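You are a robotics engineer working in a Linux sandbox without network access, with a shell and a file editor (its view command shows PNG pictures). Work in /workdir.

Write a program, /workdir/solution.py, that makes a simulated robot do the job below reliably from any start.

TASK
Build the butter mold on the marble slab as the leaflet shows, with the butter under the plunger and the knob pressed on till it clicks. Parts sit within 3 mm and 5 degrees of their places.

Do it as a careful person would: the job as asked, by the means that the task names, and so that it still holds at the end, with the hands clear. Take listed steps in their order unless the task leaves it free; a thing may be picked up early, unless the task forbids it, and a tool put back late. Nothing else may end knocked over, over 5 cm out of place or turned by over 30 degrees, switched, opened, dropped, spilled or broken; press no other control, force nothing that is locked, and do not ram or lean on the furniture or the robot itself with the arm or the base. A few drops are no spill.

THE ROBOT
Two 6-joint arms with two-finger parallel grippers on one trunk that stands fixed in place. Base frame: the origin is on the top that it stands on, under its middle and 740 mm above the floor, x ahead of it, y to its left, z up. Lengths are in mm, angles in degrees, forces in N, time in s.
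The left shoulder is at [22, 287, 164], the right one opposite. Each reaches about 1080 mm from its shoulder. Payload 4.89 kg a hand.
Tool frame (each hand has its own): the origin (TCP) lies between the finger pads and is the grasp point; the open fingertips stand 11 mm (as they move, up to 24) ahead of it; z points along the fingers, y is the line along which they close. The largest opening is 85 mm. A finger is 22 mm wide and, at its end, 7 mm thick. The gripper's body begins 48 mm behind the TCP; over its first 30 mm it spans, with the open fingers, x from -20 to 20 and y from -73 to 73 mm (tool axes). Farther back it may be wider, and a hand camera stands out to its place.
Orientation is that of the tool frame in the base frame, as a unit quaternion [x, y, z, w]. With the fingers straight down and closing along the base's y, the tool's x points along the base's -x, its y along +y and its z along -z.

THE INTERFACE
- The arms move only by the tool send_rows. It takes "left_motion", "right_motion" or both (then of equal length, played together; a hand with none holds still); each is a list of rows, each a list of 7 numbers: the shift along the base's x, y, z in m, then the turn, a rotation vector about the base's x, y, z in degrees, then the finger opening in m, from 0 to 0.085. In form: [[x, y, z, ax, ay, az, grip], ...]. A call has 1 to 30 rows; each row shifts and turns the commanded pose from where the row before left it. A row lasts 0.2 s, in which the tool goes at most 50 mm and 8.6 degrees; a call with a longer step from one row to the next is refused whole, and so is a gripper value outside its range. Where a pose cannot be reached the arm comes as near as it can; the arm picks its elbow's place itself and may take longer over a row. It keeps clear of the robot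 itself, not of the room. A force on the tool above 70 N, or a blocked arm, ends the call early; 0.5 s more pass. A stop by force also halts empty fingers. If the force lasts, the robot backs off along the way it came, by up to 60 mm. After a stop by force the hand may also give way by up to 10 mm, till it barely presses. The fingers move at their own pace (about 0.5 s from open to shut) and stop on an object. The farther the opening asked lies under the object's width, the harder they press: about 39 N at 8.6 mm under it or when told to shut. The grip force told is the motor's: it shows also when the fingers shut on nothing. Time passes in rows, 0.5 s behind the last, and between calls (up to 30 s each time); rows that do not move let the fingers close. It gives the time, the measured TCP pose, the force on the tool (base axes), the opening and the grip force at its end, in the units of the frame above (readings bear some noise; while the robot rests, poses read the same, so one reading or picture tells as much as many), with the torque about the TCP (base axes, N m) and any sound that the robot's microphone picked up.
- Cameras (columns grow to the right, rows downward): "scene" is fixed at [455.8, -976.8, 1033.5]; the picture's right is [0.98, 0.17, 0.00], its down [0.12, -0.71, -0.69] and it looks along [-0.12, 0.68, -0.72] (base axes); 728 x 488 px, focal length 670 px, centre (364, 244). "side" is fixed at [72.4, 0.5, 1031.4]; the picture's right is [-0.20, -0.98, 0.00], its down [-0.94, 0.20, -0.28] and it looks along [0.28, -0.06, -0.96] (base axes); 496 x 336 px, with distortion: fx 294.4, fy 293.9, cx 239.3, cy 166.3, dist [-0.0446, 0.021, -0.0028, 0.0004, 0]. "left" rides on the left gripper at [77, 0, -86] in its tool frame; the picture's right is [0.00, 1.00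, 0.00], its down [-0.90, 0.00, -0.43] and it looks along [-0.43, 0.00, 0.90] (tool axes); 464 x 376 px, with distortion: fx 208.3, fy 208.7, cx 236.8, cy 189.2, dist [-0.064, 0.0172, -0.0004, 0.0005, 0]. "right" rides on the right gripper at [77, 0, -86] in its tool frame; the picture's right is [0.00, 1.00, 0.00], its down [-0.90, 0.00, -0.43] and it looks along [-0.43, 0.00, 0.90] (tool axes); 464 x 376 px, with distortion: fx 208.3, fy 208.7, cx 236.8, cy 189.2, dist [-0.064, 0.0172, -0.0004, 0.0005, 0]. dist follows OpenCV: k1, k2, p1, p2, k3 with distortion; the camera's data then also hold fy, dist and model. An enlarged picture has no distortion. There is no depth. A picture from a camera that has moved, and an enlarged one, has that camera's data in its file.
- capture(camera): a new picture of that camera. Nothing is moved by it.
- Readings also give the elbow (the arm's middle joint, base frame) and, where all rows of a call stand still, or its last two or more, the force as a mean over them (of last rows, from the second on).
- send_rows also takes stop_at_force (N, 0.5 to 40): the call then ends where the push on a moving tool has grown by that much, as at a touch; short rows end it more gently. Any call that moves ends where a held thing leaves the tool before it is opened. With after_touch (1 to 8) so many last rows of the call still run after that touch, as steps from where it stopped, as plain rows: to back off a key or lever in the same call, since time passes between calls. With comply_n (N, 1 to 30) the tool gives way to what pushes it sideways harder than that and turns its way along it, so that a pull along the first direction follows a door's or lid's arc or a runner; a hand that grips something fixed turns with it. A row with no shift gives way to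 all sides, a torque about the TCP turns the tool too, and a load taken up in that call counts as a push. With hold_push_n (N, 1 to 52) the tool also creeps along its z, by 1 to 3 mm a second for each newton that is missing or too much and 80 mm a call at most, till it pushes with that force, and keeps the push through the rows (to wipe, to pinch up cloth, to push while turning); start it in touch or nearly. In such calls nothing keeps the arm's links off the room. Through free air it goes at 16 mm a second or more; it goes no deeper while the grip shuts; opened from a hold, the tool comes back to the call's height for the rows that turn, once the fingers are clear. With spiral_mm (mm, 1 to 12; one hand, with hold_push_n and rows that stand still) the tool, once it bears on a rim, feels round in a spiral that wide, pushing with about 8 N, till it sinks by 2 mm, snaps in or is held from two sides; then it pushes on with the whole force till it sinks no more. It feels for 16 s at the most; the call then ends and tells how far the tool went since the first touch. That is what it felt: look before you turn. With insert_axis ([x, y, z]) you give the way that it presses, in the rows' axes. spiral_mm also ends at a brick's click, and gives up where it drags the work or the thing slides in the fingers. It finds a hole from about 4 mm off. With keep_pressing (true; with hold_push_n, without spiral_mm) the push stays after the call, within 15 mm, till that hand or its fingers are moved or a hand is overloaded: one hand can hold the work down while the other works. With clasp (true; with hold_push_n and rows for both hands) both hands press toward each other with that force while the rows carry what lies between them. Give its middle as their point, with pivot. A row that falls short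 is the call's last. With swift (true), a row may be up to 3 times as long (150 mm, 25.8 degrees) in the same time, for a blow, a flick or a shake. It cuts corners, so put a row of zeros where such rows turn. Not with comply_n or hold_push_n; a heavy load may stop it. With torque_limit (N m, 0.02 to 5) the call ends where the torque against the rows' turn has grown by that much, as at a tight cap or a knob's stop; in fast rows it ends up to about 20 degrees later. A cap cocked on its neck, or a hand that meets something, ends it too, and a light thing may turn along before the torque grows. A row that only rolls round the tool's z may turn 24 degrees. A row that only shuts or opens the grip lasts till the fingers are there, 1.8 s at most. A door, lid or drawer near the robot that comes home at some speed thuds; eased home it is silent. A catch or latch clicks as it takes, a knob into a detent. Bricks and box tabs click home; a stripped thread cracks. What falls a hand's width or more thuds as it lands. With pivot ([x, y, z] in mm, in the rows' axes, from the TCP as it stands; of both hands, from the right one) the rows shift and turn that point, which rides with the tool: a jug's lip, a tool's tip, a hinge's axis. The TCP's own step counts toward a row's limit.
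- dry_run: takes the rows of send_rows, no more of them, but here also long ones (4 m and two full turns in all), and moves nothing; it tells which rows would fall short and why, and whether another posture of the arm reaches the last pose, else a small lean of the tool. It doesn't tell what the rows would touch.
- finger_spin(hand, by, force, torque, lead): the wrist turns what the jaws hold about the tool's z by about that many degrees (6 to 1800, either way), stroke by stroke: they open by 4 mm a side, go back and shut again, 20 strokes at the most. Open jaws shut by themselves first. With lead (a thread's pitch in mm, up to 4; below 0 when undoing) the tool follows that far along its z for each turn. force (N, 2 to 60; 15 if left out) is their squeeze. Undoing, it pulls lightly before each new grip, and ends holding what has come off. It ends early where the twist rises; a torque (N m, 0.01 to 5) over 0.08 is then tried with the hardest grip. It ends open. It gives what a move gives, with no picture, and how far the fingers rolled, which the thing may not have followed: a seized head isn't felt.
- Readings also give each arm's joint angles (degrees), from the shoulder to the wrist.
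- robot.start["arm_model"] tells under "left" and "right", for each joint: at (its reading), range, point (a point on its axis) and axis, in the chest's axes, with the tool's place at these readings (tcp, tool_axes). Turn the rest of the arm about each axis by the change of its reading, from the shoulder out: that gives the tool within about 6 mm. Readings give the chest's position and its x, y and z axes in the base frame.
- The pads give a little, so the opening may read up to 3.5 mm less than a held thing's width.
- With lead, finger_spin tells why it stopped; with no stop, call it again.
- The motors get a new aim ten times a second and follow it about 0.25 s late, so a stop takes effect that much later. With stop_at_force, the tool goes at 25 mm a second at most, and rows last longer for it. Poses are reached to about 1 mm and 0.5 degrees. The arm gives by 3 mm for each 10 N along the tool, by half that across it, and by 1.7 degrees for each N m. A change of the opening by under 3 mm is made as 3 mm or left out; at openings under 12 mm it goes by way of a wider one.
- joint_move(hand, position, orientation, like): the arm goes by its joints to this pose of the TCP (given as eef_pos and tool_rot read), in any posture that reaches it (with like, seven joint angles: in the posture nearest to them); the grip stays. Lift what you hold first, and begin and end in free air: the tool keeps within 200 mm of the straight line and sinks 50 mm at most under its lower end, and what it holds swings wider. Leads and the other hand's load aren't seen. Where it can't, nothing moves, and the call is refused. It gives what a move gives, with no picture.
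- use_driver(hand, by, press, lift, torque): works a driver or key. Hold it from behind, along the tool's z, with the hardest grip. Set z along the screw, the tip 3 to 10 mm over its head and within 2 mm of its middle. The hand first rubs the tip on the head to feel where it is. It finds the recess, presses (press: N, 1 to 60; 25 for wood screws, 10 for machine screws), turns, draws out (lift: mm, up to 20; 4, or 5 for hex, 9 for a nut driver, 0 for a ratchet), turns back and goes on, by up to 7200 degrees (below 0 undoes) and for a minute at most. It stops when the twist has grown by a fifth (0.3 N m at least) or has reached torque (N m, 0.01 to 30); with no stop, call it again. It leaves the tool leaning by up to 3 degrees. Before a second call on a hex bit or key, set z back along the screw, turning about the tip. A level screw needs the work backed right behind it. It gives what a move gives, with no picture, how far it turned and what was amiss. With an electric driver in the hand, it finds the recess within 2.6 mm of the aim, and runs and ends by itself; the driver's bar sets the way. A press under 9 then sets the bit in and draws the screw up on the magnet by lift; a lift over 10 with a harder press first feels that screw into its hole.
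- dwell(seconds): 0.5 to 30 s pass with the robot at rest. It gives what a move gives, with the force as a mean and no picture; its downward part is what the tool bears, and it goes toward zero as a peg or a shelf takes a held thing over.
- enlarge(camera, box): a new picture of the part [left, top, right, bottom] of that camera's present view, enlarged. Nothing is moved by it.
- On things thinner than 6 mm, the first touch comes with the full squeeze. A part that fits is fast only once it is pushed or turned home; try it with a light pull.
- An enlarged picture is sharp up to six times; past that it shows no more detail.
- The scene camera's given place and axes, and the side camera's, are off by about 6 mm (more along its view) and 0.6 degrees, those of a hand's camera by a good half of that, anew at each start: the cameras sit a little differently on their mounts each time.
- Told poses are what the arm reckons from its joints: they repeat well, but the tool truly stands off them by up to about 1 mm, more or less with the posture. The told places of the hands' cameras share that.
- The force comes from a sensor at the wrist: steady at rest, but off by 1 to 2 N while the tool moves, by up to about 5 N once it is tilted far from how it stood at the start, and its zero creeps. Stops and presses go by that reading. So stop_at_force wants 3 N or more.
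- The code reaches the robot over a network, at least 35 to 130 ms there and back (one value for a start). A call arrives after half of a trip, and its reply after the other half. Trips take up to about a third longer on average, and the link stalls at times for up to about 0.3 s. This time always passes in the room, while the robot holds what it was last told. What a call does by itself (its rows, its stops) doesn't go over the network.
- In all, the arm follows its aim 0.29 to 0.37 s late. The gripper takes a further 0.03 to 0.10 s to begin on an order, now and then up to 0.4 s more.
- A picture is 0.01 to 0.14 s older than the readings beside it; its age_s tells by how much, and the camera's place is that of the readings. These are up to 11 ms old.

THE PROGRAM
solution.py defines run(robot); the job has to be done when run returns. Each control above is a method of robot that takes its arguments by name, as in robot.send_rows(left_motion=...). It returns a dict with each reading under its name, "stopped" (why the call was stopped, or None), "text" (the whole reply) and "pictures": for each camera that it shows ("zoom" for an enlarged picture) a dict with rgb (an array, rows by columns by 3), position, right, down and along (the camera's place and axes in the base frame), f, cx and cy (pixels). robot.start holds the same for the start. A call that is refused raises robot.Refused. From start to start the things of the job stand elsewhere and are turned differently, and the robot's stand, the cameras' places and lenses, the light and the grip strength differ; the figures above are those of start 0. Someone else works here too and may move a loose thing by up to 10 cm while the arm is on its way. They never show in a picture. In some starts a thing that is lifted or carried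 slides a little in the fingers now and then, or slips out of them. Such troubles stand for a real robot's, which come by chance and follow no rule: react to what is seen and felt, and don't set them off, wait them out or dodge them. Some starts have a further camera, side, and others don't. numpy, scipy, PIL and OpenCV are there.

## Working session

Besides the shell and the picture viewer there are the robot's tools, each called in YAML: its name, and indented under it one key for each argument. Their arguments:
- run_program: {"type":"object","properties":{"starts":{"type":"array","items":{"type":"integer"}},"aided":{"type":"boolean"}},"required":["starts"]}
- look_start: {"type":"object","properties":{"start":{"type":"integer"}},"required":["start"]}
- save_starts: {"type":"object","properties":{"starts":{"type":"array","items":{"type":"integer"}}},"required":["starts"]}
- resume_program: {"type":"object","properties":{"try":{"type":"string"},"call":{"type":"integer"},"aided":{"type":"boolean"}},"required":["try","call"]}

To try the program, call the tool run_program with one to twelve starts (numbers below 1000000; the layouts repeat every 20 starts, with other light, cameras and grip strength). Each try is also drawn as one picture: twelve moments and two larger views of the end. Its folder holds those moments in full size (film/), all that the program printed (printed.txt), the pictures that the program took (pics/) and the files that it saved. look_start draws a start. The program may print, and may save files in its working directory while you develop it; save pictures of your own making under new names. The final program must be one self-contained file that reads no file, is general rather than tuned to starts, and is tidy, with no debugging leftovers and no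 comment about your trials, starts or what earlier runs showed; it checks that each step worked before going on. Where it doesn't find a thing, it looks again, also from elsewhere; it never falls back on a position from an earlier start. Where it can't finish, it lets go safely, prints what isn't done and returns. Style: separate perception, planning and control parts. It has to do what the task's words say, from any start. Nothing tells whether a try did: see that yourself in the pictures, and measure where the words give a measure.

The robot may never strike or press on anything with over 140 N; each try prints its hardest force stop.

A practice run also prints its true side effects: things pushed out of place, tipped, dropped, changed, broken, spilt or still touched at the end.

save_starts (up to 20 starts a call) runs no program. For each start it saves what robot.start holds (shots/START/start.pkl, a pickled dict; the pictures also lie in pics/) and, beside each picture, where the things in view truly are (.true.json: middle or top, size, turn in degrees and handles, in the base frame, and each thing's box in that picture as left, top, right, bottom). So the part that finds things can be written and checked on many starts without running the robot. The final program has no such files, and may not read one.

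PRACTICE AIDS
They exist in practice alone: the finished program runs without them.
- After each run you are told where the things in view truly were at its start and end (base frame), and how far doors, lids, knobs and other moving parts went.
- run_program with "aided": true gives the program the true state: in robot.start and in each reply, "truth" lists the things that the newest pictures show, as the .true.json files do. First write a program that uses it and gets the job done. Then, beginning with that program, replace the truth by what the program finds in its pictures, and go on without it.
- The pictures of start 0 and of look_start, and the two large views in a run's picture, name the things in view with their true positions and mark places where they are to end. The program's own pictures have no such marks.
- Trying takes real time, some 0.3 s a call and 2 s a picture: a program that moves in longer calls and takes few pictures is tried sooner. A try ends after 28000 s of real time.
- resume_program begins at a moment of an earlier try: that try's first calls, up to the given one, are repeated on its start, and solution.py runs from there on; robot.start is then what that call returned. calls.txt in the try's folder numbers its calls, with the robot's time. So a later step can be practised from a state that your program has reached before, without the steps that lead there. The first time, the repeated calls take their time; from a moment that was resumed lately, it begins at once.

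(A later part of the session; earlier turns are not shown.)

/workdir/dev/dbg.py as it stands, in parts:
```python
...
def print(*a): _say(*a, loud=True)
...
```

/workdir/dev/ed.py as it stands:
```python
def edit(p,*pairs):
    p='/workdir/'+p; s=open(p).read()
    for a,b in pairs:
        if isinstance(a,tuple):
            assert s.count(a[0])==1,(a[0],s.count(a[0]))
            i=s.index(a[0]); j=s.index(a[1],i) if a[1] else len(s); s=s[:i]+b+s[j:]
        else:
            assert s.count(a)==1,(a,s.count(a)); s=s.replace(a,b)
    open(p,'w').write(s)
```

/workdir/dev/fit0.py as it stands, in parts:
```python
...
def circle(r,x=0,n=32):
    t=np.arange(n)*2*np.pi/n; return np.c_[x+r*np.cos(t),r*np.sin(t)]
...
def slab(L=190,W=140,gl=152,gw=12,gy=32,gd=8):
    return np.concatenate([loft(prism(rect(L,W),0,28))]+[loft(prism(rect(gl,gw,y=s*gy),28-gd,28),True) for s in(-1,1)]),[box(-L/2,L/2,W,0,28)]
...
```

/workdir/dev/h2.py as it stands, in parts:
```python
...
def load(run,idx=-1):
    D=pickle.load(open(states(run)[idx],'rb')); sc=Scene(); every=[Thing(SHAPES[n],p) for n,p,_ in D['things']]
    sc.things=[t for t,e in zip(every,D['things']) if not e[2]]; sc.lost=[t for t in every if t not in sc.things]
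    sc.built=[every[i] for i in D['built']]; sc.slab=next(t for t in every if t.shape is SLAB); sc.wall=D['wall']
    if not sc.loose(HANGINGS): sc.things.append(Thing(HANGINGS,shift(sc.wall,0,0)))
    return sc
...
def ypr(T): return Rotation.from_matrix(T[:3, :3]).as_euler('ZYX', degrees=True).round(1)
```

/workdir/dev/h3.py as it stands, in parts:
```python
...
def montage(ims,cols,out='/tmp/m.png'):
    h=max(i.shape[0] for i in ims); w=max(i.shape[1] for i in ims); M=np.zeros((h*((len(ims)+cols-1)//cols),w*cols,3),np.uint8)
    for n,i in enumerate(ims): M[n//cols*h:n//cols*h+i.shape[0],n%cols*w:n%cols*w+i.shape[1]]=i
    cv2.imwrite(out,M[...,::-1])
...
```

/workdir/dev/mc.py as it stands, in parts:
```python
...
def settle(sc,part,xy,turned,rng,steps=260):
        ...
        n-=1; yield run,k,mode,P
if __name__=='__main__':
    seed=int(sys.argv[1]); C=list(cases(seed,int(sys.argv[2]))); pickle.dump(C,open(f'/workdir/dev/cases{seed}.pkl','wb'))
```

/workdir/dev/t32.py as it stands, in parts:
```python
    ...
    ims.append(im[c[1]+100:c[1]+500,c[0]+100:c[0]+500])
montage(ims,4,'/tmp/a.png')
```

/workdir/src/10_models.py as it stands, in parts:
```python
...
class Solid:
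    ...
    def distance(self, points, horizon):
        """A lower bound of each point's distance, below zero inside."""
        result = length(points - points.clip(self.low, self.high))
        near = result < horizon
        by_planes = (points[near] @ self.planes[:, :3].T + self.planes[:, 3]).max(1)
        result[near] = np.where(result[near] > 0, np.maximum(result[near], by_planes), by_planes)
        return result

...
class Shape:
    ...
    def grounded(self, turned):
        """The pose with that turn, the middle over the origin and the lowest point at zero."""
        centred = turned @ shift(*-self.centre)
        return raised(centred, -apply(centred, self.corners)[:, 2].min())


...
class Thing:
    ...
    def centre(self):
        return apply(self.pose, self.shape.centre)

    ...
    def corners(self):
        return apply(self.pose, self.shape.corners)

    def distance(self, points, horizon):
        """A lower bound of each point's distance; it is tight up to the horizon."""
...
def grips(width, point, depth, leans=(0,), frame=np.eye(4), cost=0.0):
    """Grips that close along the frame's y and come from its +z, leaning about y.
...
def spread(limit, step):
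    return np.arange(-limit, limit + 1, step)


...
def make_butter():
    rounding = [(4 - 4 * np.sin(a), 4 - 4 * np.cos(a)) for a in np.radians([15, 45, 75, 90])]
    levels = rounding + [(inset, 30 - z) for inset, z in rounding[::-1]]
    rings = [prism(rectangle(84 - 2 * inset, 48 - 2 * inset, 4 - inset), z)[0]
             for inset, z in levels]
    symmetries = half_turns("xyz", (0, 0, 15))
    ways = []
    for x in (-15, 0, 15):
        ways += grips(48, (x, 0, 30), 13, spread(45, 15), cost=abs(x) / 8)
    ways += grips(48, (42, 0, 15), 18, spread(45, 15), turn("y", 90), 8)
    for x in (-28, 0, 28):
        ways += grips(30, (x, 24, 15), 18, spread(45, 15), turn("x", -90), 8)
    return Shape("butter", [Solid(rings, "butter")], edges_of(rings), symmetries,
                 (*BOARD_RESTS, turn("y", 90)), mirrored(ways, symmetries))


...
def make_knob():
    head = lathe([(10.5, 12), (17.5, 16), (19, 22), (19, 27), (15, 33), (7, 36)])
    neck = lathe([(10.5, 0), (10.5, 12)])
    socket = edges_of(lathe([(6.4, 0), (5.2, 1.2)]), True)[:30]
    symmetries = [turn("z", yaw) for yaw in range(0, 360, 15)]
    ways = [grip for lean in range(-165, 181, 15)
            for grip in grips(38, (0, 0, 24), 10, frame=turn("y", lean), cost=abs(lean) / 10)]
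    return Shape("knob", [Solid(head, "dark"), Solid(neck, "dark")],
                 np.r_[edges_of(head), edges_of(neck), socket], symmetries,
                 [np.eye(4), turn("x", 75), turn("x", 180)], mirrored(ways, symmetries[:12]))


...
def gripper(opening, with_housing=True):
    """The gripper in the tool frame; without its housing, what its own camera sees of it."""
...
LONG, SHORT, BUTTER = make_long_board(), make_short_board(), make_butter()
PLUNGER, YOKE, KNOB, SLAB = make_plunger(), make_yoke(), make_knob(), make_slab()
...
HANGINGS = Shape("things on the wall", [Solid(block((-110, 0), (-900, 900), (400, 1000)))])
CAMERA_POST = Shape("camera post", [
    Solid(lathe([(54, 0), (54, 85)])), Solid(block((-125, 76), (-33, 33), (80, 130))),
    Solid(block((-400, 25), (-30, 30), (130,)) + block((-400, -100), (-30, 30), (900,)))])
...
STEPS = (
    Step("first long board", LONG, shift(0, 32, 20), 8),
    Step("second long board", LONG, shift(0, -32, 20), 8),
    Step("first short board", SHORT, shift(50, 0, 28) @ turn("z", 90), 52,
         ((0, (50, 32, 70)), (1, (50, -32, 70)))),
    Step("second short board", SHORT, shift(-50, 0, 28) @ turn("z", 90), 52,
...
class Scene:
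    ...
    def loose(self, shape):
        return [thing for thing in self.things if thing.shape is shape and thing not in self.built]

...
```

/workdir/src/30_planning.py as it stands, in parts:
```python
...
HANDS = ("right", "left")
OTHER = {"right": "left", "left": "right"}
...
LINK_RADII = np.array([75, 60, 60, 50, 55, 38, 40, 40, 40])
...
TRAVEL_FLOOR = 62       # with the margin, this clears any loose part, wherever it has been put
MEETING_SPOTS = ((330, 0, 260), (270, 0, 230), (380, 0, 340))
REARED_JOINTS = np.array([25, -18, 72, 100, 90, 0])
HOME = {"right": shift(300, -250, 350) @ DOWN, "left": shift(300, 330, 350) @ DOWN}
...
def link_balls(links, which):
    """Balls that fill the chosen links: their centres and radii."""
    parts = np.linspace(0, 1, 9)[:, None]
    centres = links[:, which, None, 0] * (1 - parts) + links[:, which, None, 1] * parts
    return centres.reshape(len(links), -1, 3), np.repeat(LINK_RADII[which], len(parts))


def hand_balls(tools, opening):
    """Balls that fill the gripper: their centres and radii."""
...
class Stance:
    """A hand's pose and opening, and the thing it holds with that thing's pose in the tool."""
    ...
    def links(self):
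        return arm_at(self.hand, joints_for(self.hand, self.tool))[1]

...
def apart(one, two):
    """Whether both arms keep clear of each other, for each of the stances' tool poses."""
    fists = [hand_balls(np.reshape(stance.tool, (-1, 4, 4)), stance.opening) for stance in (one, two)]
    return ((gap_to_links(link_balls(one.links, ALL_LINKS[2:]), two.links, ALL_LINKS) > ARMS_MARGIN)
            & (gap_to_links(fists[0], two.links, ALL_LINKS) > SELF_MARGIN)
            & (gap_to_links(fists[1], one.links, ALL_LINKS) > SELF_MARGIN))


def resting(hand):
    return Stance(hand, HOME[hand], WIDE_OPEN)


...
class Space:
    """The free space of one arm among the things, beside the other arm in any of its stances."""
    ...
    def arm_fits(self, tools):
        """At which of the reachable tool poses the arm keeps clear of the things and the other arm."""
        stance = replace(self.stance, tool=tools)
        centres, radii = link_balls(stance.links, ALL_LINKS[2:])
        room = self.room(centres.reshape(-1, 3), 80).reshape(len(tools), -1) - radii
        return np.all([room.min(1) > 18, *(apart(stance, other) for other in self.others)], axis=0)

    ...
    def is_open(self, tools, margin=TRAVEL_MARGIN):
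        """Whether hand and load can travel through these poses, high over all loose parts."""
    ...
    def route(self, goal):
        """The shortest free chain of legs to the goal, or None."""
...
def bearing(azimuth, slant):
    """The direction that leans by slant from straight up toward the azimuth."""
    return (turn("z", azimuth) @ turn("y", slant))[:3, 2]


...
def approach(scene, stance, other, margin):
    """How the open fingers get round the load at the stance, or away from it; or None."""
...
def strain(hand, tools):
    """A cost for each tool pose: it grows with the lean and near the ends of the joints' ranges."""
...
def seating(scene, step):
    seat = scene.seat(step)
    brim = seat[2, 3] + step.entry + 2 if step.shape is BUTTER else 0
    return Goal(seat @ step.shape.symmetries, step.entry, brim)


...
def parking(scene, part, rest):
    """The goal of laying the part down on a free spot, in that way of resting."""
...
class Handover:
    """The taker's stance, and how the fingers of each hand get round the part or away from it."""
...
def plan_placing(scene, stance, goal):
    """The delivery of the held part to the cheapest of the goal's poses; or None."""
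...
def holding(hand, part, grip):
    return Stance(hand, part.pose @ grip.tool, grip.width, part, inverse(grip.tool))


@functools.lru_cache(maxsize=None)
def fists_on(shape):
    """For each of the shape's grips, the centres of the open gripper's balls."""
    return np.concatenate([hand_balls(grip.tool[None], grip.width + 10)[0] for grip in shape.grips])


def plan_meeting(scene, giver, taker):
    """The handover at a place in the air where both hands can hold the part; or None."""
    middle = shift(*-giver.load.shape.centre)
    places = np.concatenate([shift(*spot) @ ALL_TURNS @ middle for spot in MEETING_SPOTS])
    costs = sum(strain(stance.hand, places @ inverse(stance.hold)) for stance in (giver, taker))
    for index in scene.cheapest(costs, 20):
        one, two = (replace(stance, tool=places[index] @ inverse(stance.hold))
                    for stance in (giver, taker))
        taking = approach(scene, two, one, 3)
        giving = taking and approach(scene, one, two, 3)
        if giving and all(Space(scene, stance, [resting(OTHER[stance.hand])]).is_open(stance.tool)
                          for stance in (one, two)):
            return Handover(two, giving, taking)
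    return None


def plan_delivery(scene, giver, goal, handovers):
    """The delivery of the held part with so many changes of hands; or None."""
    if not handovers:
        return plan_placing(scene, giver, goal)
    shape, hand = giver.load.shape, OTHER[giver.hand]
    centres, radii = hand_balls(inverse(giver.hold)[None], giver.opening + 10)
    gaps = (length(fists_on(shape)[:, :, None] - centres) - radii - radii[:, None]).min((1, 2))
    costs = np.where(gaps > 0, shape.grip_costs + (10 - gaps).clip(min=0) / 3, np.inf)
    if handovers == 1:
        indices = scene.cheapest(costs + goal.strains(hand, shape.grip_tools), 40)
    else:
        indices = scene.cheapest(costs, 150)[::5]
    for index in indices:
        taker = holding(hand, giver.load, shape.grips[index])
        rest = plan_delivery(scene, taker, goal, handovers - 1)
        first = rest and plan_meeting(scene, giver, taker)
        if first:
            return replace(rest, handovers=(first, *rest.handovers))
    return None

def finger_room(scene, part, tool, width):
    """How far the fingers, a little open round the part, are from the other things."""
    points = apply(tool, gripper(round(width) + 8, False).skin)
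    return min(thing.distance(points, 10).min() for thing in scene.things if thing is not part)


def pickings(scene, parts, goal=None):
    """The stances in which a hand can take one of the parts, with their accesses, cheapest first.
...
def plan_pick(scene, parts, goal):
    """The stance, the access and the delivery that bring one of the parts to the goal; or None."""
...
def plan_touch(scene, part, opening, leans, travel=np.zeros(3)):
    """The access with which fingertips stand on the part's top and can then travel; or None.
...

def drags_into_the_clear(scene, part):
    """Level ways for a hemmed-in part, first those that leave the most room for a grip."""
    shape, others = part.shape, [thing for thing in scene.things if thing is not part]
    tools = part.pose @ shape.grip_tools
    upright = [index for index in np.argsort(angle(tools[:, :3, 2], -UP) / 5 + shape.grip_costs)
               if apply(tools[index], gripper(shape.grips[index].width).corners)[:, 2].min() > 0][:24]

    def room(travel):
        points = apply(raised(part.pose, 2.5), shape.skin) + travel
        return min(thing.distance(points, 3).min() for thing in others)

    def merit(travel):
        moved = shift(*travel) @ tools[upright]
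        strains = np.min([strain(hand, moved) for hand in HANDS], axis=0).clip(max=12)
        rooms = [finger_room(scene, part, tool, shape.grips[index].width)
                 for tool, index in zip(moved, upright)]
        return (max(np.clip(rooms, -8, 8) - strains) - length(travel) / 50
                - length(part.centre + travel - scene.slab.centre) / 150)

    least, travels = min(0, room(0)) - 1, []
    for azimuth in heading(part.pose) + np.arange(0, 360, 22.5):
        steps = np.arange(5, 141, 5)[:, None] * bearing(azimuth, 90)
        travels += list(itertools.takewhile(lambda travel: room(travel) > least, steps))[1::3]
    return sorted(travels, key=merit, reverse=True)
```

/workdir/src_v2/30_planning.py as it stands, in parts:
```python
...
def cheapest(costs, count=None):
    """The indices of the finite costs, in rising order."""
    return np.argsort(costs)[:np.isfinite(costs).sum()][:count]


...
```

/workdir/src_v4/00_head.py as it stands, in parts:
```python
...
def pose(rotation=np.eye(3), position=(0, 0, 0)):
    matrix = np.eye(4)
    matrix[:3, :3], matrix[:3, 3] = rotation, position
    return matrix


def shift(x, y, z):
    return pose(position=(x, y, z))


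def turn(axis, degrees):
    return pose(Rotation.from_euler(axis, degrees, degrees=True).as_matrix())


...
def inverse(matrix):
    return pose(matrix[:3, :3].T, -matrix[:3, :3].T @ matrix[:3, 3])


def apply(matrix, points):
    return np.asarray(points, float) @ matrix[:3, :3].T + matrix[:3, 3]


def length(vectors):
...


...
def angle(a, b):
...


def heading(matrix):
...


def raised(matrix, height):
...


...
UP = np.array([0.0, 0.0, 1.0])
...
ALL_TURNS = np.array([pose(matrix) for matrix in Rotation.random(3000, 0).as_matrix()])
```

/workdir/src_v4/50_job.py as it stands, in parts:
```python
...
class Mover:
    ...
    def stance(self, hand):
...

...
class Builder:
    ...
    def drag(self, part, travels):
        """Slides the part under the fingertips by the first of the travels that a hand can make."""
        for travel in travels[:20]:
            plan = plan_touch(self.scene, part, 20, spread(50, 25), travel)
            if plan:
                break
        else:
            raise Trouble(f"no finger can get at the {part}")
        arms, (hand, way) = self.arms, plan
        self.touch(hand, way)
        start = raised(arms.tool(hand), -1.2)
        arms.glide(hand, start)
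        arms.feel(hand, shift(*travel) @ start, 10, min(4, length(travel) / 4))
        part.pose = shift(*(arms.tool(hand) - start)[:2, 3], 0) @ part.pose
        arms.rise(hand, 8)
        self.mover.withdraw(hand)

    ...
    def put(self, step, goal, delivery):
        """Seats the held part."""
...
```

```bash
cd /workdir && export OMP_NUM_THREADS=1 && PYTHONPATH=dev python3 - <<'E'
from ed import edit
edit('src/30_planning.py',
('''    parts = np.linspace(0, 1, 9)[:, None]
    centres = links[:, which, None, 0] * (1 - parts) + links[:, which, None, 1] * parts
    return centres.reshape(len(links), -1, 3), np.repeat(LINK_RADII[which], len(parts))
''','''    centres = np.linspace(links[:, which, 0], links[:, which, 1], 9, axis=2)
    return centres.reshape(len(links), -1, 3), np.repeat(LINK_RADII[which], 9)
'''))
E
cd dev; python3 t35.py & python3 t36.py > /tmp/o36; wait; cat /tmp/o36
```

```text
039_start77 635.0
180 850 747 204 28 0.78 0.29 rank [np.int64(4), np.int64(21), np.int64(26)] cost [6.26 6.29] [248. -15. 350.] [ 50. 149.  59.]
150 1489 1032 281 24 0.84 0.48 rank [np.int64(41), np.int64(42), np.int64(51)] cost [5.41 5.42] [266. -34. 317.] [ 64. 136.  85.]
135 2067 1394 433 33 0.63 0.64 rank [np.int64(56), np.int64(66), np.int64(95)] cost [4.74 4.76] [260. 106. 343.] [62. 53. 74.]
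120 2633 1728 635 29 0.79 0.83 rank [np.int64(0), np.int64(8), np.int64(20)] cost [4.27 4.33] [262. 107. 355.] [50. 51. 74.]
90 4612 2806 1129 27 0.79 1.52 rank [np.int64(16), np.int64(32), np.int64(38)] cost [3.44 3.46] [270. -96. 311.] [48. 68. 92.]
039_start70 583.0
180 938 804 142 0 0.8 0.29 rank [] cost []  
150 1266 904 171 27 0.73 0.4 rank [np.int64(0), np.int64(14), np.int64(32)] cost [5.24 5.33] [220. -23. 343.] [ 61. 150.  72.]
135 1979 1291 285 24 0.8 0.66 rank [np.int64(0), np.int64(1), np.int64(5)] cost [4.62 4.63] [ 228. -128.  350.] [48. 73. 75.]
120 2840 1712 399 30 0.7 0.8 rank [np.int64(253), np.int64(278), np.int64(283)] cost [4.3  4.31] [241. 111. 346.] [59. 38. 80.]
90 4590 2687 777 32 0.79 1.45 rank [np.int64(322), np.int64(378), np.int64(386)] cost [3.36 3.38] [247. 107. 346.] [62. 53. 75.]
039_start77 635.0
180 [(('ok', 'ok', 'ok:ok', 'ok:ok'), 35), (('ok', 'ok', 'ok:arm-thing', 'ok:ok'), 7), (('ok', 'ok', 'ok:ok', 'ok:arm-thing'), 6), (('ok', 'ok', 'ok:ok', 'ok:unreach'), 3), (('ok', 'ok', 'ok:arm-thing', 'ok:arm-thing'), 2), (('ok', 'hand-gripper', 'ok:ok', 'ok:arm-thing'), 2), (('ok', 'load-gripper', 'ok:arm-thing', 'ok:ok'), 1)]
150 [(('ok', 'ok', 'ok:ok', 'ok:ok'), 28), (('ok', 'ok', 'ok:ok', 'ok:arm-thing'), 10), (('ok', 'ok', 'ok:arm-thing', 'ok:ok'), 8), (('ok', 'load-gripper', 'ok:ok', 'ok:ok'), 4), (('ok', 'hand-gripper', 'ok:arm-thing', 'ok:arm-thing'), 1), (('hand-leaflet', 'hand-yoke', 'ok:ok', 'ok:arm-thing'), 1), (('ok', 'load-gripper', 'ok:ok', 'ok:arm-thing'), 1)]
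120 [(('ok', 'ok', 'ok:ok', 'ok:ok'), 37), (('ok', 'ok', 'ok:arm-thing', 'ok:ok'), 11), (('ok', 'ok', 'ok:ok', 'ok:arm-thing'), 6), (('ok', 'ok', 'ok:arm-thing', 'ok:arm-thing'), 2), (('ok', 'ok', 'ok:arms', 'ok:ok'), 1), (('ok', 'ok', 'ok:unreach', 'ok:arm-thing'), 1), (('ok', 'ok', 'ok:arms', 'ok:arm-thing'), 1)]
039_start70 583.0
180 [(('ok', 'ok', 'hand-gripper', 'hand-gripper'), 49), (('ok', 'load-gripper', 'hand-gripper', 'hand-gripper'), 8), (('ok', 'hand-gripper', 'hand-gripper', 'hand-gripper'), 3)]
150 [(('ok', 'ok', 'ok:ok', 'ok:ok'), 40), (('ok', 'ok', 'ok:ok', 'ok:arm-thing'), 7), (('ok', 'load-gripper', 'ok:ok', 'ok:ok'), 4), (('ok', 'load-gripper', 'ok:ok', 'ok:arm-thing'), 2), (('ok', 'hand-gripper', 'ok:ok', 'ok:ok'), 2), (('ok', 'hand-leaflet', 'ok:ok', 'ok:ok'), 2), (('ok', 'hand-leaflet', 'hand-leaflet', 'ok:ok'), 1)]
120 [(('ok', 'ok', 'ok:ok', 'ok:ok'), 38), (('ok', 'ok', 'ok:arm-thing', 'ok:ok'), 16), (('ok', 'ok', 'ok:ok', 'ok:arm-thing'), 4), (('ok', 'ok', 'ok:arm-thing', 'ok:unreach'), 1), (('ok', 'ok', 'unreach', 'ok:ok'), 1)]
```

```bash
cd /workdir && export OMP_NUM_THREADS=1 && PYTHONPATH=dev python3 - <<'E'
from ed import edit
edit('src/30_planning.py',
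('MEETING_SPOTS = ((330, 0, 260), (270, 0, 230), (380, 0, 340))\n',
'''MEETING_PLACES = np.array([shift(*spot) @ turned for spot, turned in zip(
    np.random.default_rng(0).uniform((170, -170, 210), (370, 170, 400), (4 * len(ALL_TURNS), 3)),
    itertools.cycle(ALL_TURNS))])
'''),
(('@functools.lru_cache(maxsize=None)\ndef fists_on','def finger_room'),'''@functools.lru_cache(maxsize=None)
def fists_on(shape):
    """For each of the shape's grips, the centres of the open gripper's balls."""
    return np.concatenate([hand_balls(grip.tool[None], grip.width + 10)[0] for grip in shape.grips])


def can_share(one, two):
    """Whether either hand can open and close on the part while the other one holds it."""
    return all(Thing(gripper(round(shut.opening)), inverse(shut.hold)).distance(
        apply(inverse(wide.hold), gripper(round(wide.opening) + 8).skin), 4).min() > 3
        for shut, wide in ((one, two), (two, one)))


def plan_meeting(scene, giver, taker):
    """The handover at a place in the air where both hands can hold the part; or None."""
    def stances_at(place):
        return [replace(stance, tool=place @ inverse(stance.hold)) for stance in (giver, taker)]

    spaces = [Space(scene, stance, [resting(OTHER[stance.hand])]) for stance in (giver, taker)]
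    places = MEETING_PLACES @ shift(*-giver.load.shape.centre)
    costs = sum(strain(stance.hand, stance.tool) for stance in stances_at(places))
    places = places[scene.cheapest(costs + MEETING_PLACES[:, 2, 3] / 150, 800)]
    if len(places):
        one, two = stances_at(places)
        places = places[apart(one, two) & spaces[0].arm_fits(one.tool) & spaces[1].arm_fits(two.tool)]
    for one, two in map(stances_at, places[:15]):
        if spaces[0].is_open(one.tool) and spaces[1].is_open(two.tool):
            taking = approach(scene, two, one, 3)
            giving = taking and approach(scene, one, two, 3)
            if giving:
                return Handover(two, giving, taking)
    return None


def plan_delivery(scene, giver, goal, handovers):
    """The delivery of the held part with so many changes of hands; or None."""
    if not handovers:
        return plan_placing(scene, giver, goal)
    shape, hand = giver.load.shape, OTHER[giver.hand]
    centres, radii = hand_balls(inverse(giver.hold)[None], giver.opening + 10)
    gaps = (length(fists_on(shape)[:, :, None] - centres) - radii - radii[:, None]).min((1, 2))
    costs = np.where(gaps > 0, shape.grip_costs + (10 - gaps).clip(min=0) / 3, np.inf)
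    if handovers == 1:
        indices = scene.cheapest(costs + goal.strains(hand, shape.grip_tools))
    else:
        indices = scene.cheapest(costs)[::7]
    takers = (holding(hand, giver.load, shape.grips[index]) for index in indices)
    for taker in itertools.islice(filter(functools.partial(can_share, giver), takers), 20):
        rest = plan_delivery(scene, taker, goal, handovers - 1)
        first = rest and plan_meeting(scene, giver, taker)
        if first:
            return replace(rest, handovers=(first, *rest.handovers))
    return None


'''),
(('def drags_into_the_clear',None),'''def settled(part):
    """The pose in which the part would rest if nothing propped it up."""
    ups = [part.pose[:3, :3] @ (rest @ same)[2, :3]
           for rest in part.shape.rests for same in part.shape.symmetries]
    righting = Rotation.align_vectors([UP], [max(ups, key=lambda up: up[2])])[0].as_matrix()
    return (shift(*part.centre[:2], max(0, part.corners[:, 2].min()))
            @ part.shape.grounded(pose(righting @ part.pose[:3, :3])))


def drags_into_the_clear(scene, part):
    """Level ways for a hemmed-in part, first those that leave the most room for a grip."""
    shape, others = part.shape, [thing for thing in scene.things if thing is not part]
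    tools = settled(part) @ shape.grip_tools
    upright = [index for index in np.argsort(angle(tools[:, :3, 2], -UP) / 5 + shape.grip_costs)
               if apply(tools[index], gripper(shape.grips[index].width).corners)[:, 2].min() > 0][:24]

    def room(travel):
        points = apply(raised(part.pose, 2.5), shape.skin) + travel
        return min(thing.distance(points, 3).min() for thing in others)

    def merit(travel):
        moved = shift(*travel) @ tools[upright]
        strains = np.min([strain(hand, moved) for hand in HANDS], axis=0).clip(max=12)
        rooms = [finger_room(scene, part, tool, shape.grips[index].width)
                 for tool, index in zip(moved, upright)]
        return (max(np.clip(rooms, -8, 8) - strains, default=0) - length(travel) / 50
                - length(part.centre + travel - scene.slab.centre) / 150)

    least, travels = min(0, room(0)) - 1, []
    for azimuth in heading(part.pose) + np.arange(0, 360, 22.5):
        steps = np.arange(5, 141, 5)[:, None] * bearing(azimuth, 90)
        travels += list(itertools.takewhile(lambda travel: room(travel) > least, steps))[1::3]
    return sorted(travels, key=merit, reverse=True)

'''))
E
cd dev; cat > mc2.py <<'E'
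from h2 import *
import mc
def describe(r):
    st,w,D=r; s='%s lean %d %s'%(st.hand[0],angle(w.tool[:3,2],-UP),'' if w.other.tool[2,3]<400 else 'reared')
    for h in D.handovers: s+=' ->H(%d/%d z%d)'%(angle(h.giving.tool[:3,2],-UP),angle(h.taking.tool[:3,2],-UP),h.giving.tool[2,3])
    return s+' seat %d'%angle(D.way.tool[:3,2],-UP)
def routes(sc,r):
    """are all the travel legs available?"""
    st,w,D=r; out=''
    def go(stance,other,goal,tag):
        nonlocal out
        if Space(sc,stance,[other]).route(goal) is None: out+=' NOROUTE:'+tag
    go(replace(resting(st.hand),opening=w.opening),w.other,w.outside,'pick')
    cur=replace(st,tool=w.above); keep=st.load.pose
    for h in D.handovers:
        o=OTHER[cur.hand]
        go(cur,resting(o),h.giving.tool,'give'); cur=replace(cur,tool=h.giving.tool); st.load.pose=cur.tool@cur.hold
        go(replace(resting(o),opening=h.taking.opening),cur,h.taking.outside,'take')
        go(Stance(cur.hand,h.giving.outside,h.giving.opening),h.taker,HOME[cur.hand],'leave')
        cur=h.taker
    go(cur,resting(OTHER[cur.hand]),D.way.above,'seat'); st.load.pose=keep
    return out
def chain(sc,part,step,depth=3):
    goal=seating(sc,step); t=time.time(); r=plan_pick(sc,[part],goal); dt=time.time()-t
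    if r: return 'OK '+describe(r)+' %.0fs'%dt+routes(sc,r)
    s='none(%.0fs)'%dt
    if not depth: return s+' FAIL'
    pk=next(pickings(sc,[part]),None)
    if pk:
        st=pk[0]; plan=next(filter(None,(plan_placing(sc,st,parking(sc,part,rest)) for rest in part.shape.rests)),None)
        if plan is None: return s+' pick-nopark FAIL'
        part.pose=plan.target; return s+' park '+chain(sc,part,step,depth-1)
    t=time.time(); T=drags_into_the_clear(sc,part); d=next((d for d in T[:20] if plan_touch(sc,part,20,spread(50,25),d)),None)
    if d is None: return s+' nodrag(%d) FAIL'%len(T)
    part.pose=mc.settle(sc,part,part.centre[:2]+d[:2],pose(part.pose[:3,:3]),np.random.default_rng(0),150)
    return s+' drag%s(%.0fs) '%(d[:2].round(),time.time()-t)+chain(sc,part,step,depth-1)
def case(seed,i):
    run,k,mode,P=pickle.load(open(f'/workdir/dev/cases{seed}.pkl','rb'))[i]
    sc=load(run,k); sc.things[0]=Thing(CAMERA_POST); part=sc.loose(STEPS[k].shape)[0]; part.pose=P
    return sc,part,STEPS[k],f'{seed}.{i} {run[-2:]} {k} {part} {mode} {part.centre.round()} {ypr(P).round()}'
if __name__=='__main__':
    seed=int(sys.argv[1])
    for i in (map(int,sys.argv[2:]) if sys.argv[2:] else range(len(pickle.load(open(f'cases{seed}.pkl','rb'))))):
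        sc,part,step,tag=case(seed,i); print(tag,chain(sc,part,step),flush=True)
E
(timeout 560 python3 mc2.py 0 > /tmp/mc0 2>&1 &  timeout 560 python3 mc2.py 1 > /tmp/mc1 2>&1; wait); cat /tmp/mc0 /tmp/mc1
```

```text
0.0 77 5 plunger moved [ 376. -273.   42.] [-178.    0.    0.] OK r lean 0  seat 0 0s
0.1 73 4 butter moved [ 392. -342.   15.] [156.  -0.  -0.] OK r lean 0  seat 0 0s
0.2 76 7 knob moved [ 204. -231.   25.] [-98. -66.   7.] OK r lean 51  seat 15 1s
0.3 69 3 short board moved [179. 314.   5.] [101.   0. -90.] OK l lean 14  ->H(24/65 z244) seat 0 6s
0.4 61 7 knob moved [260. -56.  17.] [-156.   -6.   66.] none(1s) drag[-100.   -2.](1s) OK r lean 21  seat 45 1s
0.5 68 7 knob dropped [228. -44.  17.] [-107.  -48.   52.] none(0s) drag[ 19. -16.](3s) OK r lean 22  seat 44 0s
0.6 72 5 plunger dropped [297. -72.  25.] [ 123.  -47. -179.] OK r lean 47  ->H(84/95 z260) seat 0 1s
0.7 69 6 yoke moved [ 286. -302.   11.] [-1.  4.  4.] OK r lean 5  seat 0 1s
0.8 74 1 long board moved [228. 316.  46.] [93. -6. -2.] OK l lean 46  seat 40 1s
0.9 68 5 plunger dropped [ 377. -130.   21.] [ -44.    0. -118.] OK r lean 51  ->H(50/39 z234) seat 0 2s
0.10 68 0 long board moved [246. 244.  32.] [50. -8. 53.] OK l lean 52  seat 9 1s
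0.11 72 1 long board moved [251. 254.  38.] [92. -0. -0.] OK l lean 0  seat 0 0s
0.12 76 0 long board moved [274. 422.  63.] [120.  29.  -4.] OK l lean 11  seat 40 0s
0.13 66 7 knob moved [ 319. -190.   26.] [103.  -0. 180.] OK r lean 0  ->H(98/81 z243) seat 0 1s
0.14 67 7 knob dropped [356. -52.  17.] [167.  16.  67.] OK r lean 22  seat 45 0s
0.15 69 2 short board moved [282. 387.  20.] [ 96.   2. -94.] OK l lean 13  ->H(36/54 z259) seat 0 15s
0.16 65 0 long board dropped [383. 188.  20.] [142.  -4. 111.] OK l lean 27  ->H(12/78 z237) seat 0 46s
0.17 76 5 plunger dropped [251. -68.  24.] [-42.  50. 166.] OK r lean 49  ->H(37/52 z247) seat 0 10s
0.18 78 0 long board dropped [407. 332.  44.] [ 52.  -6. 165.] OK l lean 16  ->H(98/81 z167) seat 0 1s
0.19 75 6 yoke dropped [ 164. -277.   11.] [ -82.   -1. -168.] OK r lean 33  seat 29 1s
0.20 74 6 yoke dropped [ 156. -194.   11.] [-105.    2. -170.] OK r lean 12  seat 10 1s
0.21 78 1 long board moved [396. 398.  69.] [122. -24. -45.] OK l lean 50  seat 0 0s
0.22 62 7 knob dropped [ 319. -123.   25.] [-52. -48.  52.] OK l lean 36  seat 29 0s
0.23 62 1 long board moved [269. 263.  42.] [ 69. -10.  37.] OK l lean 37  seat 0 0s
0.24 61 6 yoke moved [ 130. -274.   12.] [157.   4.  -2.] OK r lean 65  seat 70 5s
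0.25 72 3 short board dropped [279. 344.  23.] [-120.   -9.   97.] OK l lean 11  ->H(56/35 z233) seat 0 5s
0.26 78 0 long board moved [376. 415.  38.] [71.  0.  0.] OK l lean 0  seat 0 0s
0.27 62 6 yoke dropped [261. -30.  35.] [ 103.  -11. -144.] OK r lean 36  seat 0 0s
0.28 69 6 yoke moved [ 338. -269.   14.] [-20.   0.   1.] OK r lean 0  seat 0 0s
0.29 73 6 yoke dropped [ 117. -114.    6.] [-71.   0. 179.] OK r lean 0  seat 0 0s
0.30 79 4 butter moved [341. -46.  26.] [92.  0. 56.] OK r lean 34  ->H(37/52 z236) seat 89 5s
0.31 66 7 knob dropped [258. -61.  17.] [34. 20. 64.] OK r lean 51  seat 14 1s
0.32 79 1 long board moved [330. 339.  63.] [172. -18. -86.] OK l lean 18  ->H(12/81 z232) seat 9 8s
0.33 72 7 knob moved [256. -54.  18.] [-38.  -0. 180.] OK r lean 0  ->H(84/95 z231) seat 0 1s
0.34 69 0 long board dropped [200. 168.  22.] [-170.   14.   90.] OK l lean 13  ->H(57/33 z229) seat 0 4s
0.35 62 7 knob dropped [275. -48.  18.] [34.  0.  0.] OK r lean 0  seat 0 0s
0.36 67 6 yoke moved [ 122. -189.    6.] [77.  0.  0.] OK r lean 10  seat 9 0s
0.37 64 2 short board dropped [290. 231.  12.] [-110.    7.   90.] OK r lean 6  ->H(25/64 z238) seat 9 5s
0.38 76 4 butter dropped [ 305. -105.   23.] [-25.  -6. 168.] OK r lean 13  seat 0 0s
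0.39 70 2 short board moved [199. 186.  19.] [105.  -9. -90.] OK l lean 9  ->H(21/68 z234) seat 0 6s
0.40 72 7 knob dropped [209.  63.  45.] [ 26. -16. -66.] none(2s) drag[-36. -17.](3s) none(1s) drag[-24.   8.](3s) OK r lean 7  seat 60 1s
0.41 78 3 short board dropped [386. 199.  38.] [135.  24. 144.] OK l lean 58  ->H(56/35 z233) seat 0 11s
0.42 71 3 short board moved [247. 361.  15.] [  79.   -1. -109.] OK l lean 49  ->H(60/29 z231) seat 0 3s
0.43 60 7 knob dropped [ 351. -177.   19.] [124. -24.  52.] none(1s) drag[-10.   2.](1s) none(1s) drag[10.  1.](1s) none(1s) drag[-10.   2.](1s) none(1s) FAIL
0.44 64 3 short board dropped [181. 117.  44.] [ -2. -52.  91.] OK l lean 51  ->H(56/35 z221) seat 0 5s
0.45 67 0 long board moved [349. 328.  69.] [61.  8. 71.] OK l lean 70  seat 39 2s
0.46 74 1 long board dropped [248. 370.  65.] [23.  4. 77.] OK l lean 77  seat 0 5s
0.47 72 7 knob moved [ 232. -180.   25.] [-101.   59.  -35.] OK r lean 64  seat 0 1s
0.48 63 4 butter moved [ 339. -171.   23.] [91.  0.  0.] OK r lean 0  seat 0 0s
0.49 74 0 long board dropped [297. 181.  32.] [106.  12.  94.] OK l lean 13  ->H(56/35 z241) seat 0 6s
0.50 68 1 long board moved [295. 286.  60.] [ 56. -22.  40.] OK l lean 45  seat 0 0s
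0.51 75 2 short board moved [217. 275.  42.] [122.   0.   7.] OK l lean 6  seat 0 0s
0.52 60 5 plunger moved [ 506. -342.   34.] [56. -0.  0.] OK r lean 14  seat 15 3s
0.53 61 4 butter moved [ 346. -260.   41.] [-25. -31.  -1.] OK r lean 31  seat 0 1s
0.54 65 3 short board moved [247. 385.  41.] [ 57.  -0. -25.] OK l lean 71  ->H(48/21 z235) seat 0 8s
0.55 63 1 long board dropped [299. 272.  66.] [131.  -3.  88.] OK l lean 3  ->H(69/25 z214) seat 0 6s
0.56 63 3 short board moved [242. 372.  16.] [133.  10.  94.] OK l lean 6  ->H(54/35 z235) seat 0 13s
0.57 73 5 plunger moved [ 236. -359.   34.] [96.  0. -0.] OK r lean 14  seat 14 0s
0.58 75 7 knob moved [ 482. -344.   17.] [ 87. -41. -58.] OK l lean 51  seat 14 1s NOROUTE:pick NOROUTE:seat
0.59 74 1 long board moved [270. 279.  19.] [ 94. -10. -90.] OK l lean 9  ->H(28/65 z247) seat 0 9s
1.0 69 4 butter dropped [335. -50.  22.] [-169.    0. -158.] OK r lean 21  seat 0 0s
1.1 68 4 butter moved [ 345. -104.   23.] [31.  0. -0.] OK r lean 0  seat 0 0s
1.2 64 4 butter dropped [236. -26.  67.] [-149.   28.  -68.] OK r lean 64  seat 15 3s
1.3 75 6 yoke dropped [ 232. -113.   61.] [-95.  55. 147.] OK r lean 61  seat 0 0s
1.4 60 4 butter dropped [ 331. -203.   23.] [ 9.  0. -0.] OK r lean 0  seat 0 0s
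1.5 65 0 long board dropped [395. 228.  19.] [-42.   4. 109.] OK l lean 19  ->H(33/58 z226) seat 9 11s
1.6 79 7 knob dropped [194.  19.  45.] [ 44. -68.  -6.] OK r lean 23  seat 45 1s
1.7 63 7 knob dropped [ 222. -109.   17.] [-60.  58.  41.] OK l lean 9  seat 59 3s
1.8 73 7 knob dropped [ 332. -112.   25.] [-112.  -60.  -35.] OK l lean 35  seat 30 2s
1.9 63 6 yoke dropped [ 212. -268.   13.] [ 87.  -0. 157.] OK r lean 29  seat 20 1s
1.10 68 2 short board dropped [281. 143.  57.] [-79. -19. 152.] OK l lean 32  ->H(98/81 z250) seat 0 1s
1.11 72 6 yoke dropped [242. -39.  12.] [   4.    0. -159.] none(2s) drag[-55.  -4.](2s) OK l lean 10  seat 0 3s
1.12 70 6 yoke moved [  83. -186.    6.] [34.  0. -0.] OK r lean 10  seat 10 1s
1.13 62 6 yoke dropped [ 144. -138.   17.] [   2.   -6. -163.] OK r lean 21  seat 19 2s
1.14 63 2 short board dropped [309. 294.  35.] [-18. -15. 120.] OK r lean 33  ->H(28/61 z224) seat 9 5s
1.15 63 6 yoke dropped [287. -73.  42.] [-178.    0.  125.] OK r lean 56  seat 20 2s
1.16 75 5 plunger dropped [ 261. -330.   29.] [ -35.   13. -122.] OK r lean 65  ->H(23/67 z248) seat 0 5s
1.17 71 0 long board moved [309. 354.  38.] [95.  0. -0.] OK l lean 0  seat 0 0s
1.18 71 7 knob moved [ 309. -175.   25.] [161.  58.  41.] OK r lean 51  seat 14 1s
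1.19 66 0 long board dropped [309. 233.  59.] [103.  -8.  56.] OK l lean 34  ->H(48/45 z229) seat 10 6s
1.20 79 3 short board moved [171. 259.  11.] [  68.   -2. -101.] OK l lean 33  ->H(23/74 z243) seat 10 12s
1.21 74 3 short board moved [166. 307.  12.] [120.   4.  84.] OK l lean 12  ->H(54/35 z235) seat 0 7s
1.22 65 7 knob moved [ 214. -187.   17.] [-148.   15.   67.] OK l lean 16 reared seat 60 1s
1.23 72 1 long board moved [207. 308.  54.] [147.  34.  73.] OK l lean 60  seat 29 5s
1.24 71 5 plunger moved [ 345. -328.   42.] [79.  0.  0.] OK r lean 0  seat 0 0s
1.25 73 7 knob moved [ 286. -115.   25.] [ -6.  59. -36.] OK r lean 20  seat 44 1s
1.26 77 0 long board moved [264. 242.  34.] [105.  -9. -52.] OK l lean 41  ->H(58/32 z257) seat 0 6s
1.27 70 2 short board dropped [264. 214.  22.] [132.  -8.  87.] OK l lean 8  ->H(56/35 z233) seat 0 7s
1.28 65 3 short board moved [265. 410.  18.] [139.   4. 100.] OK l lean 10  ->H(56/35 z233) seat 0 8s
1.29 64 0 long board dropped [343. 152.  26.] [-76.   0.  42.] OK l lean 41  seat 0 1s
1.30 69 6 yoke dropped [ 299. -202.   18.] [-55.   3. 178.] OK r lean 3  seat 0 0s
1.31 79 5 plunger dropped [349. -39.  22.] [ 98. -23. 130.] OK r lean 53  ->H(98/81 z237) seat 0 4s
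1.32 71 7 knob moved [ 345. -162.   25.] [179.  56. -40.] OK r lean 8  seat 60 5s
1.33 67 7 knob dropped [ 294. -277.   26.] [  14.    0. -179.] OK r lean 0  ->H(98/81 z243) seat 0 1s
1.34 73 7 knob dropped [255. -74.  20.] [-117.  -40.   14.] OK r lean 14  seat 29 1s
1.35 79 0 long board dropped [260. 311.  63.] [28. -0. 90.] OK l lean 0  ->H(17/76 z237) seat 0 6s
1.36 65 4 butter dropped [ 346. -109.   37.] [-168.  -25.    3.] OK r lean 25  seat 0 0s
1.37 62 3 short board dropped [215. 227.  25.] [52. 12. 89.] OK l lean 27  ->H(46/47 z225) seat 9 13s
1.38 73 0 long board moved [404. 271.  12.] [68.  3. 97.] OK l lean 7  ->H(33/58 z226) seat 10 16s
1.39 60 5 plunger moved [ 401. -463.   34.] [64.  0. -0.] OK r lean 0  seat 0 0s
1.40 68 3 short board dropped [197. 154.  37.] [-143.   23.  144.] OK l lean 55  ->H(62/99 z364) seat 0 7s
1.41 67 0 long board moved [318. 374.  37.] [95.  3. 20.] OK l lean 20  seat 0 0s
1.42 72 4 butter moved [ 314. -134.   23.] [81. -0.  0.] OK r lean 0  seat 0 0s
1.43 79 7 knob dropped [233. -43.  17.] [ 43. -65.  -9.] OK r lean 50  seat 15 0s
1.44 73 1 long board dropped [230. 139.  32.] [164.  13. 112.] OK l lean 21  ->H(54/35 z243) seat 0 9s
1.45 60 7 knob dropped [ 272. -171.   19.] [ 110.    7. -171.] none(0s) drag[-70.   3.](1s) OK l lean 0  ->H(95/84 z234) seat 0 1s
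1.46 60 7 knob moved [ 344. -172.   19.] [ 0. 42. 92.] OK r lean 61  seat 30 0s
1.47 75 1 long board dropped [308.  72.  27.] [-31.  -1.  63.] OK l lean 26  ->H(17/76 z237) seat 0 18s
1.48 66 2 short board moved [339. 210.  31.] [76. 20. 91.] OK l lean 20  ->H(56/35 z233) seat 0 4s
1.49 65 2 short board dropped [292. 382.  23.] [-86. -10.  88.] OK l lean 9  ->H(56/35 z221) seat 0 6s
1.50 63 4 butter moved [ 328. -132.   23.] [92.  1. -0.] OK r lean 1  seat 0 0s
1.51 63 5 plunger dropped [ 316. -215.   24.] [  -8.   -0. -111.] OK r lean 48  ->H(28/61 z239) seat 0 1s
1.52 79 7 knob dropped [204. -57.  17.] [ 72. -32. -62.] OK r lean 23  seat 45 1s
1.53 62 3 short board dropped [253. 176.  59.] [-122.  -56.  123.] OK l lean 17  ->H(41/48 z265) seat 0 6s
1.54 77 0 long board dropped [319. 181.  28.] [112.   9.  96.] OK l lean 11  ->H(57/33 z229) seat 0 6s
1.55 68 4 butter dropped [225. -15.  51.] [ 152.  -10. -116.] OK l lean 27  ->H(48/43 z232) seat 74 8s
1.56 76 4 butter moved [ 354. -213.   23.] [114.  -0.   0.] OK r lean 0  seat 0 0s
1.57 70 5 plunger moved [ 427. -373.   34.] [-150.    0.    0.] OK r lean 15  seat 15 8s
1.58 60 2 short board moved [299. 159.  18.] [ 76.  -8. -90.] OK l lean 8  ->H(43/46 z267) seat 0 5s
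1.59 61 3 short board dropped [258. 345.  25.] [-79.  -1.  91.] OK l lean 13  ->H(14/76 z236) seat 0 10s
```

```bash
cd /workdir && export OMP_NUM_THREADS=1 && PYTHONPATH=dev python3 - <<'E'
from ed import edit
edit('src/10_models.py',
('''    ways = [grip for lean in range(-165, 181, 15)
            for grip in grips(38, (0, 0, 24), 10, frame=turn("y", lean), cost=abs(lean) / 10)]
''','''    ways = []
    for lean, depth in itertools.product(range(-165, 181, 15), (10, 5)):
        ways += grips(38, (0, 0, 24), depth, frame=turn("y", lean), cost=abs(lean) / 10 + 10 - depth)
'''))
edit('src/50_job.py',
('''        for travel in travels[:20]:
            plan = plan_touch(self.scene, part, 20, spread(50, 25), travel)
''','''        opening = 0 if part.shape in (PLUNGER, KNOB) else 20
        for travel in travels[:20]:
            plan = plan_touch(self.scene, part, opening, spread(50, 25), travel)
'''))
E
cd dev; sed -i 's/plan_touch(sc,part,20,/plan_touch(sc,part,0 if part.shape in (KNOB,PLUNGER) else 20,/' mc2.py; cat > t37.py <<'E'
from mc2 import *
for run,c,a,sh in (('039_start77',(248.4,-51.1,18.1),(1.1,0,179.9),KNOB),('039_start70',(59.5,-95.4,18.4),(0.4,0.1,179.7),KNOB),('039_start78',(396.4,226.2,17.9),(4.8,-0.2,65.1),SHORT)):
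    sc=load(run); sc.things[0]=Thing(CAMERA_POST); p=sc.loose(sh)[0]; put(p,c,a); print(run,chain(sc,p,STEPS[len(sc.built)]))
E
python3 t37.py & (python3 mc2.py 0 4 5 40 43 58; python3 mc2.py 1 45 22); wait
```

```text
0.4 61 7 knob moved [260. -56.  17.] [-156.   -6.   66.] none(1s) drag[-100.   -2.](1s) OK r lean 21  seat 45 1s
0.5 68 7 knob dropped [228. -44.  17.] [-107.  -48.   52.] OK r lean 26  seat 44 1s
0.40 72 7 knob dropped [209.  63.  45.] [ 26. -16. -66.] none(4s) drag[-36. -17.](2s) none(1s) drag[-24.   8.](3s) OK r lean 7  seat 60 1s
0.43 60 7 knob dropped [ 351. -177.   19.] [124. -24.  52.] none(2s) drag[-10.   2.](1s) none(1s) drag[10.  1.](1s) none(1s) drag[-10.   2.](1s) none(1s) FAIL
0.58 75 7 knob moved [ 482. -344.   17.] [ 87. -41. -58.] OK l lean 51  seat 14 1s NOROUTE:pick NOROUTE:seat
1.45 60 7 knob dropped [ 272. -171.   19.] [ 110.    7. -171.] OK r lean 9  ->H(83/81 z247) seat 0 2s
1.22 65 7 knob moved [ 214. -187.   17.] [-148.   15.   67.] OK r lean 37  seat 30 1s
039_start77 OK r lean 0  ->H(98/81 z243) seat 0 2s
039_start70 OK r lean 0  ->H(98/81 z243) seat 0 2s
039_start78 none(0s) drag[-115.  -10.](3s) none(4s) drag[6. 8.](3s) none(22s) drag[  1. -10.](3s) none(49s) FAIL
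```

```bash
cd /workdir/dev && export OMP_NUM_THREADS=1 && cat > top.py <<'E'
from h3 import *
def top(sc,centre,marks=(),s=2.0,W=640):
    im=np.full((W,W,3),60,np.uint8); col=dict(light=(230,200,140),dark=(170,90,60),butter=(250,240,100),white=(220,220,220),green=(60,120,90))
    pr=lambda p:(W/2+s*np.c_[-(p[:,1]-centre[1]),-(p[:,0]-centre[0])]).astype(np.int32)
    items=[(apply(t.pose,so.corners),so) for t in sc.things if t.shape is not HANGINGS for so in t.shape.solids]
    for P,so in sorted(items,key=lambda a:a[0][:,2].max()):
        if P[:,2].max()>400: continue
        H=cv2.convexHull(pr(P)); cv2.fillConvexPoly(im,H,col.get(so.colour,(120,120,160))); cv2.polylines(im,[H],True,(0,0,0),1)
    for m in marks: cv2.circle(im,tuple(pr(np.array([m]))[0].tolist()),2,(255,0,255),-1)
    return im
E
cat > t38.py <<'E'
from mc2 import *
from top import *
sc=load('039_start78'); p=sc.loose(SHORT)[0]; put(p,(396.4,226.2,17.9),(4.8,-0.2,65.1))
T=drags_into_the_clear(sc,p); print(np.array(T[:12]).round())
a=top(sc,p.centre,[p.centre+t for t in T])
sc,p,step,tag=case(0,43); T=drags_into_the_clear(sc,p); print(np.array(T[:12]).round())
b=top(sc,p.centre,[p.centre+t for t in T])
montage([a,b],2,'/tmp/a.png')
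E
python3 t38.py
```

```text
[[-115.  -10.    0.]
 [-130.  -11.    0.]
 [   8.   -6.    0.]
 [ -38.   12.    0.]
 [  40.    3.    0.]
 [  10.   -3.    0.]
 [ -52.   17.    0.]
 [  -9.   -5.    0.]
 [-100.   -8.    0.]
 [  -1.   10.    0.]
 [  -5.    9.    0.]
 [ -25.   -2.    0.]]
[[-10.   2.   0.]
 [ 10.   2.   0.]
 [-25.   5.   0.]]
```

View /tmp/a.png

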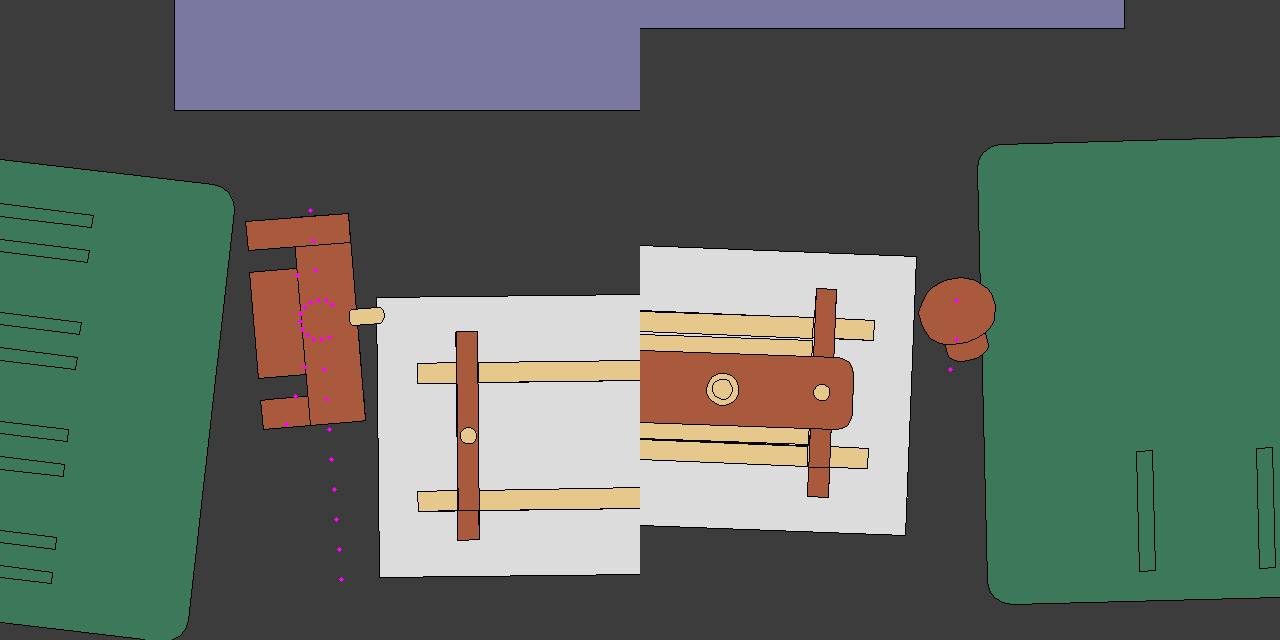

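```bash
cd /workdir && export OMP_NUM_THREADS=1 && PYTHONPATH=dev python3 - <<'E'
from ed import edit
edit('src/30_planning.py',
(('def drags_into_the_clear',None),'''def drags_into_the_clear(scene, part):
    """Level ways for a hemmed-in part, first those that leave the most room for a grip."""
    shape, others = part.shape, [thing for thing in scene.things if thing is not part]
    flat = settled(part)
    tools = flat @ shape.grip_tools
    upright = [index for index in np.argsort(angle(tools[:, :3, 2], -UP) / 5 + shape.grip_costs)
               if apply(tools[index], gripper(shape.grips[index].width).corners)[:, 2].min() > 0]
    upright = upright[:24]

    def room(place, travel):
        points = apply(raised(place, 2.5), shape.skin) + travel
        return min(0, *(thing.distance(points, 3).min() for thing in others))

    def passable(travel):
        return room(part.pose, travel) > room(part.pose, 0) - 1 - length(travel) / 40

    def merit(travel):
        moved = shift(*travel) @ tools[upright]
        strains = np.min([strain(hand, moved) for hand in HANDS], axis=0).clip(max=12)
        rooms = [finger_room(scene, part, tool, shape.grips[index].width)
                 for tool, index in zip(moved, upright)]
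        return (max(np.clip(rooms, -8, 8) - strains, default=0) + 3 * room(flat, travel)
                - length(travel) / 50 - length(part.centre + travel - scene.slab.centre) / 150)

    travels = []
    for azimuth in heading(part.pose) + np.arange(0, 360, 7.5):
        steps = np.arange(5, 221, 5)[:, None] * bearing(azimuth, 90)
        travels += list(itertools.takewhile(passable, steps))[1::4]
    return sorted(travels, key=merit, reverse=True)

'''))
E
cd dev; python3 t37.py & (python3 mc2.py 0 4 40 43; python3 mc2.py 1 11); wait
```

```text
0.4 61 7 knob moved [260. -56.  17.] [-156.   -6.   66.] none(1s) drag[-109.   12.](2s) OK r lean 8  seat 60 1s
039_start77 OK r lean 0  ->H(98/81 z243) seat 0 2s
039_start70 OK r lean 0  ->H(98/81 z243) seat 0 2s
039_start78 none(0s) drag[-110.    5.](5s) OK l lean 15  ->H(14/74 z219) seat 9 7s
0.40 72 7 knob dropped [209.  63.  45.] [ 26. -16. -66.] none(4s) drag[-27.  14.](8s) none(1s) drag[-27.  14.](8s) OK l lean 16  seat 60 3s
0.43 60 7 knob dropped [ 351. -177.   19.] [124. -24.  52.] none(2s) drag[70.  5.](1s) OK r lean 21  seat 45 1s
1.11 72 6 yoke dropped [242. -39.  12.] [   4.    0. -159.] none(2s) drag[-70.  -5.](4s) OK r lean 3  seat 0 0s
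```

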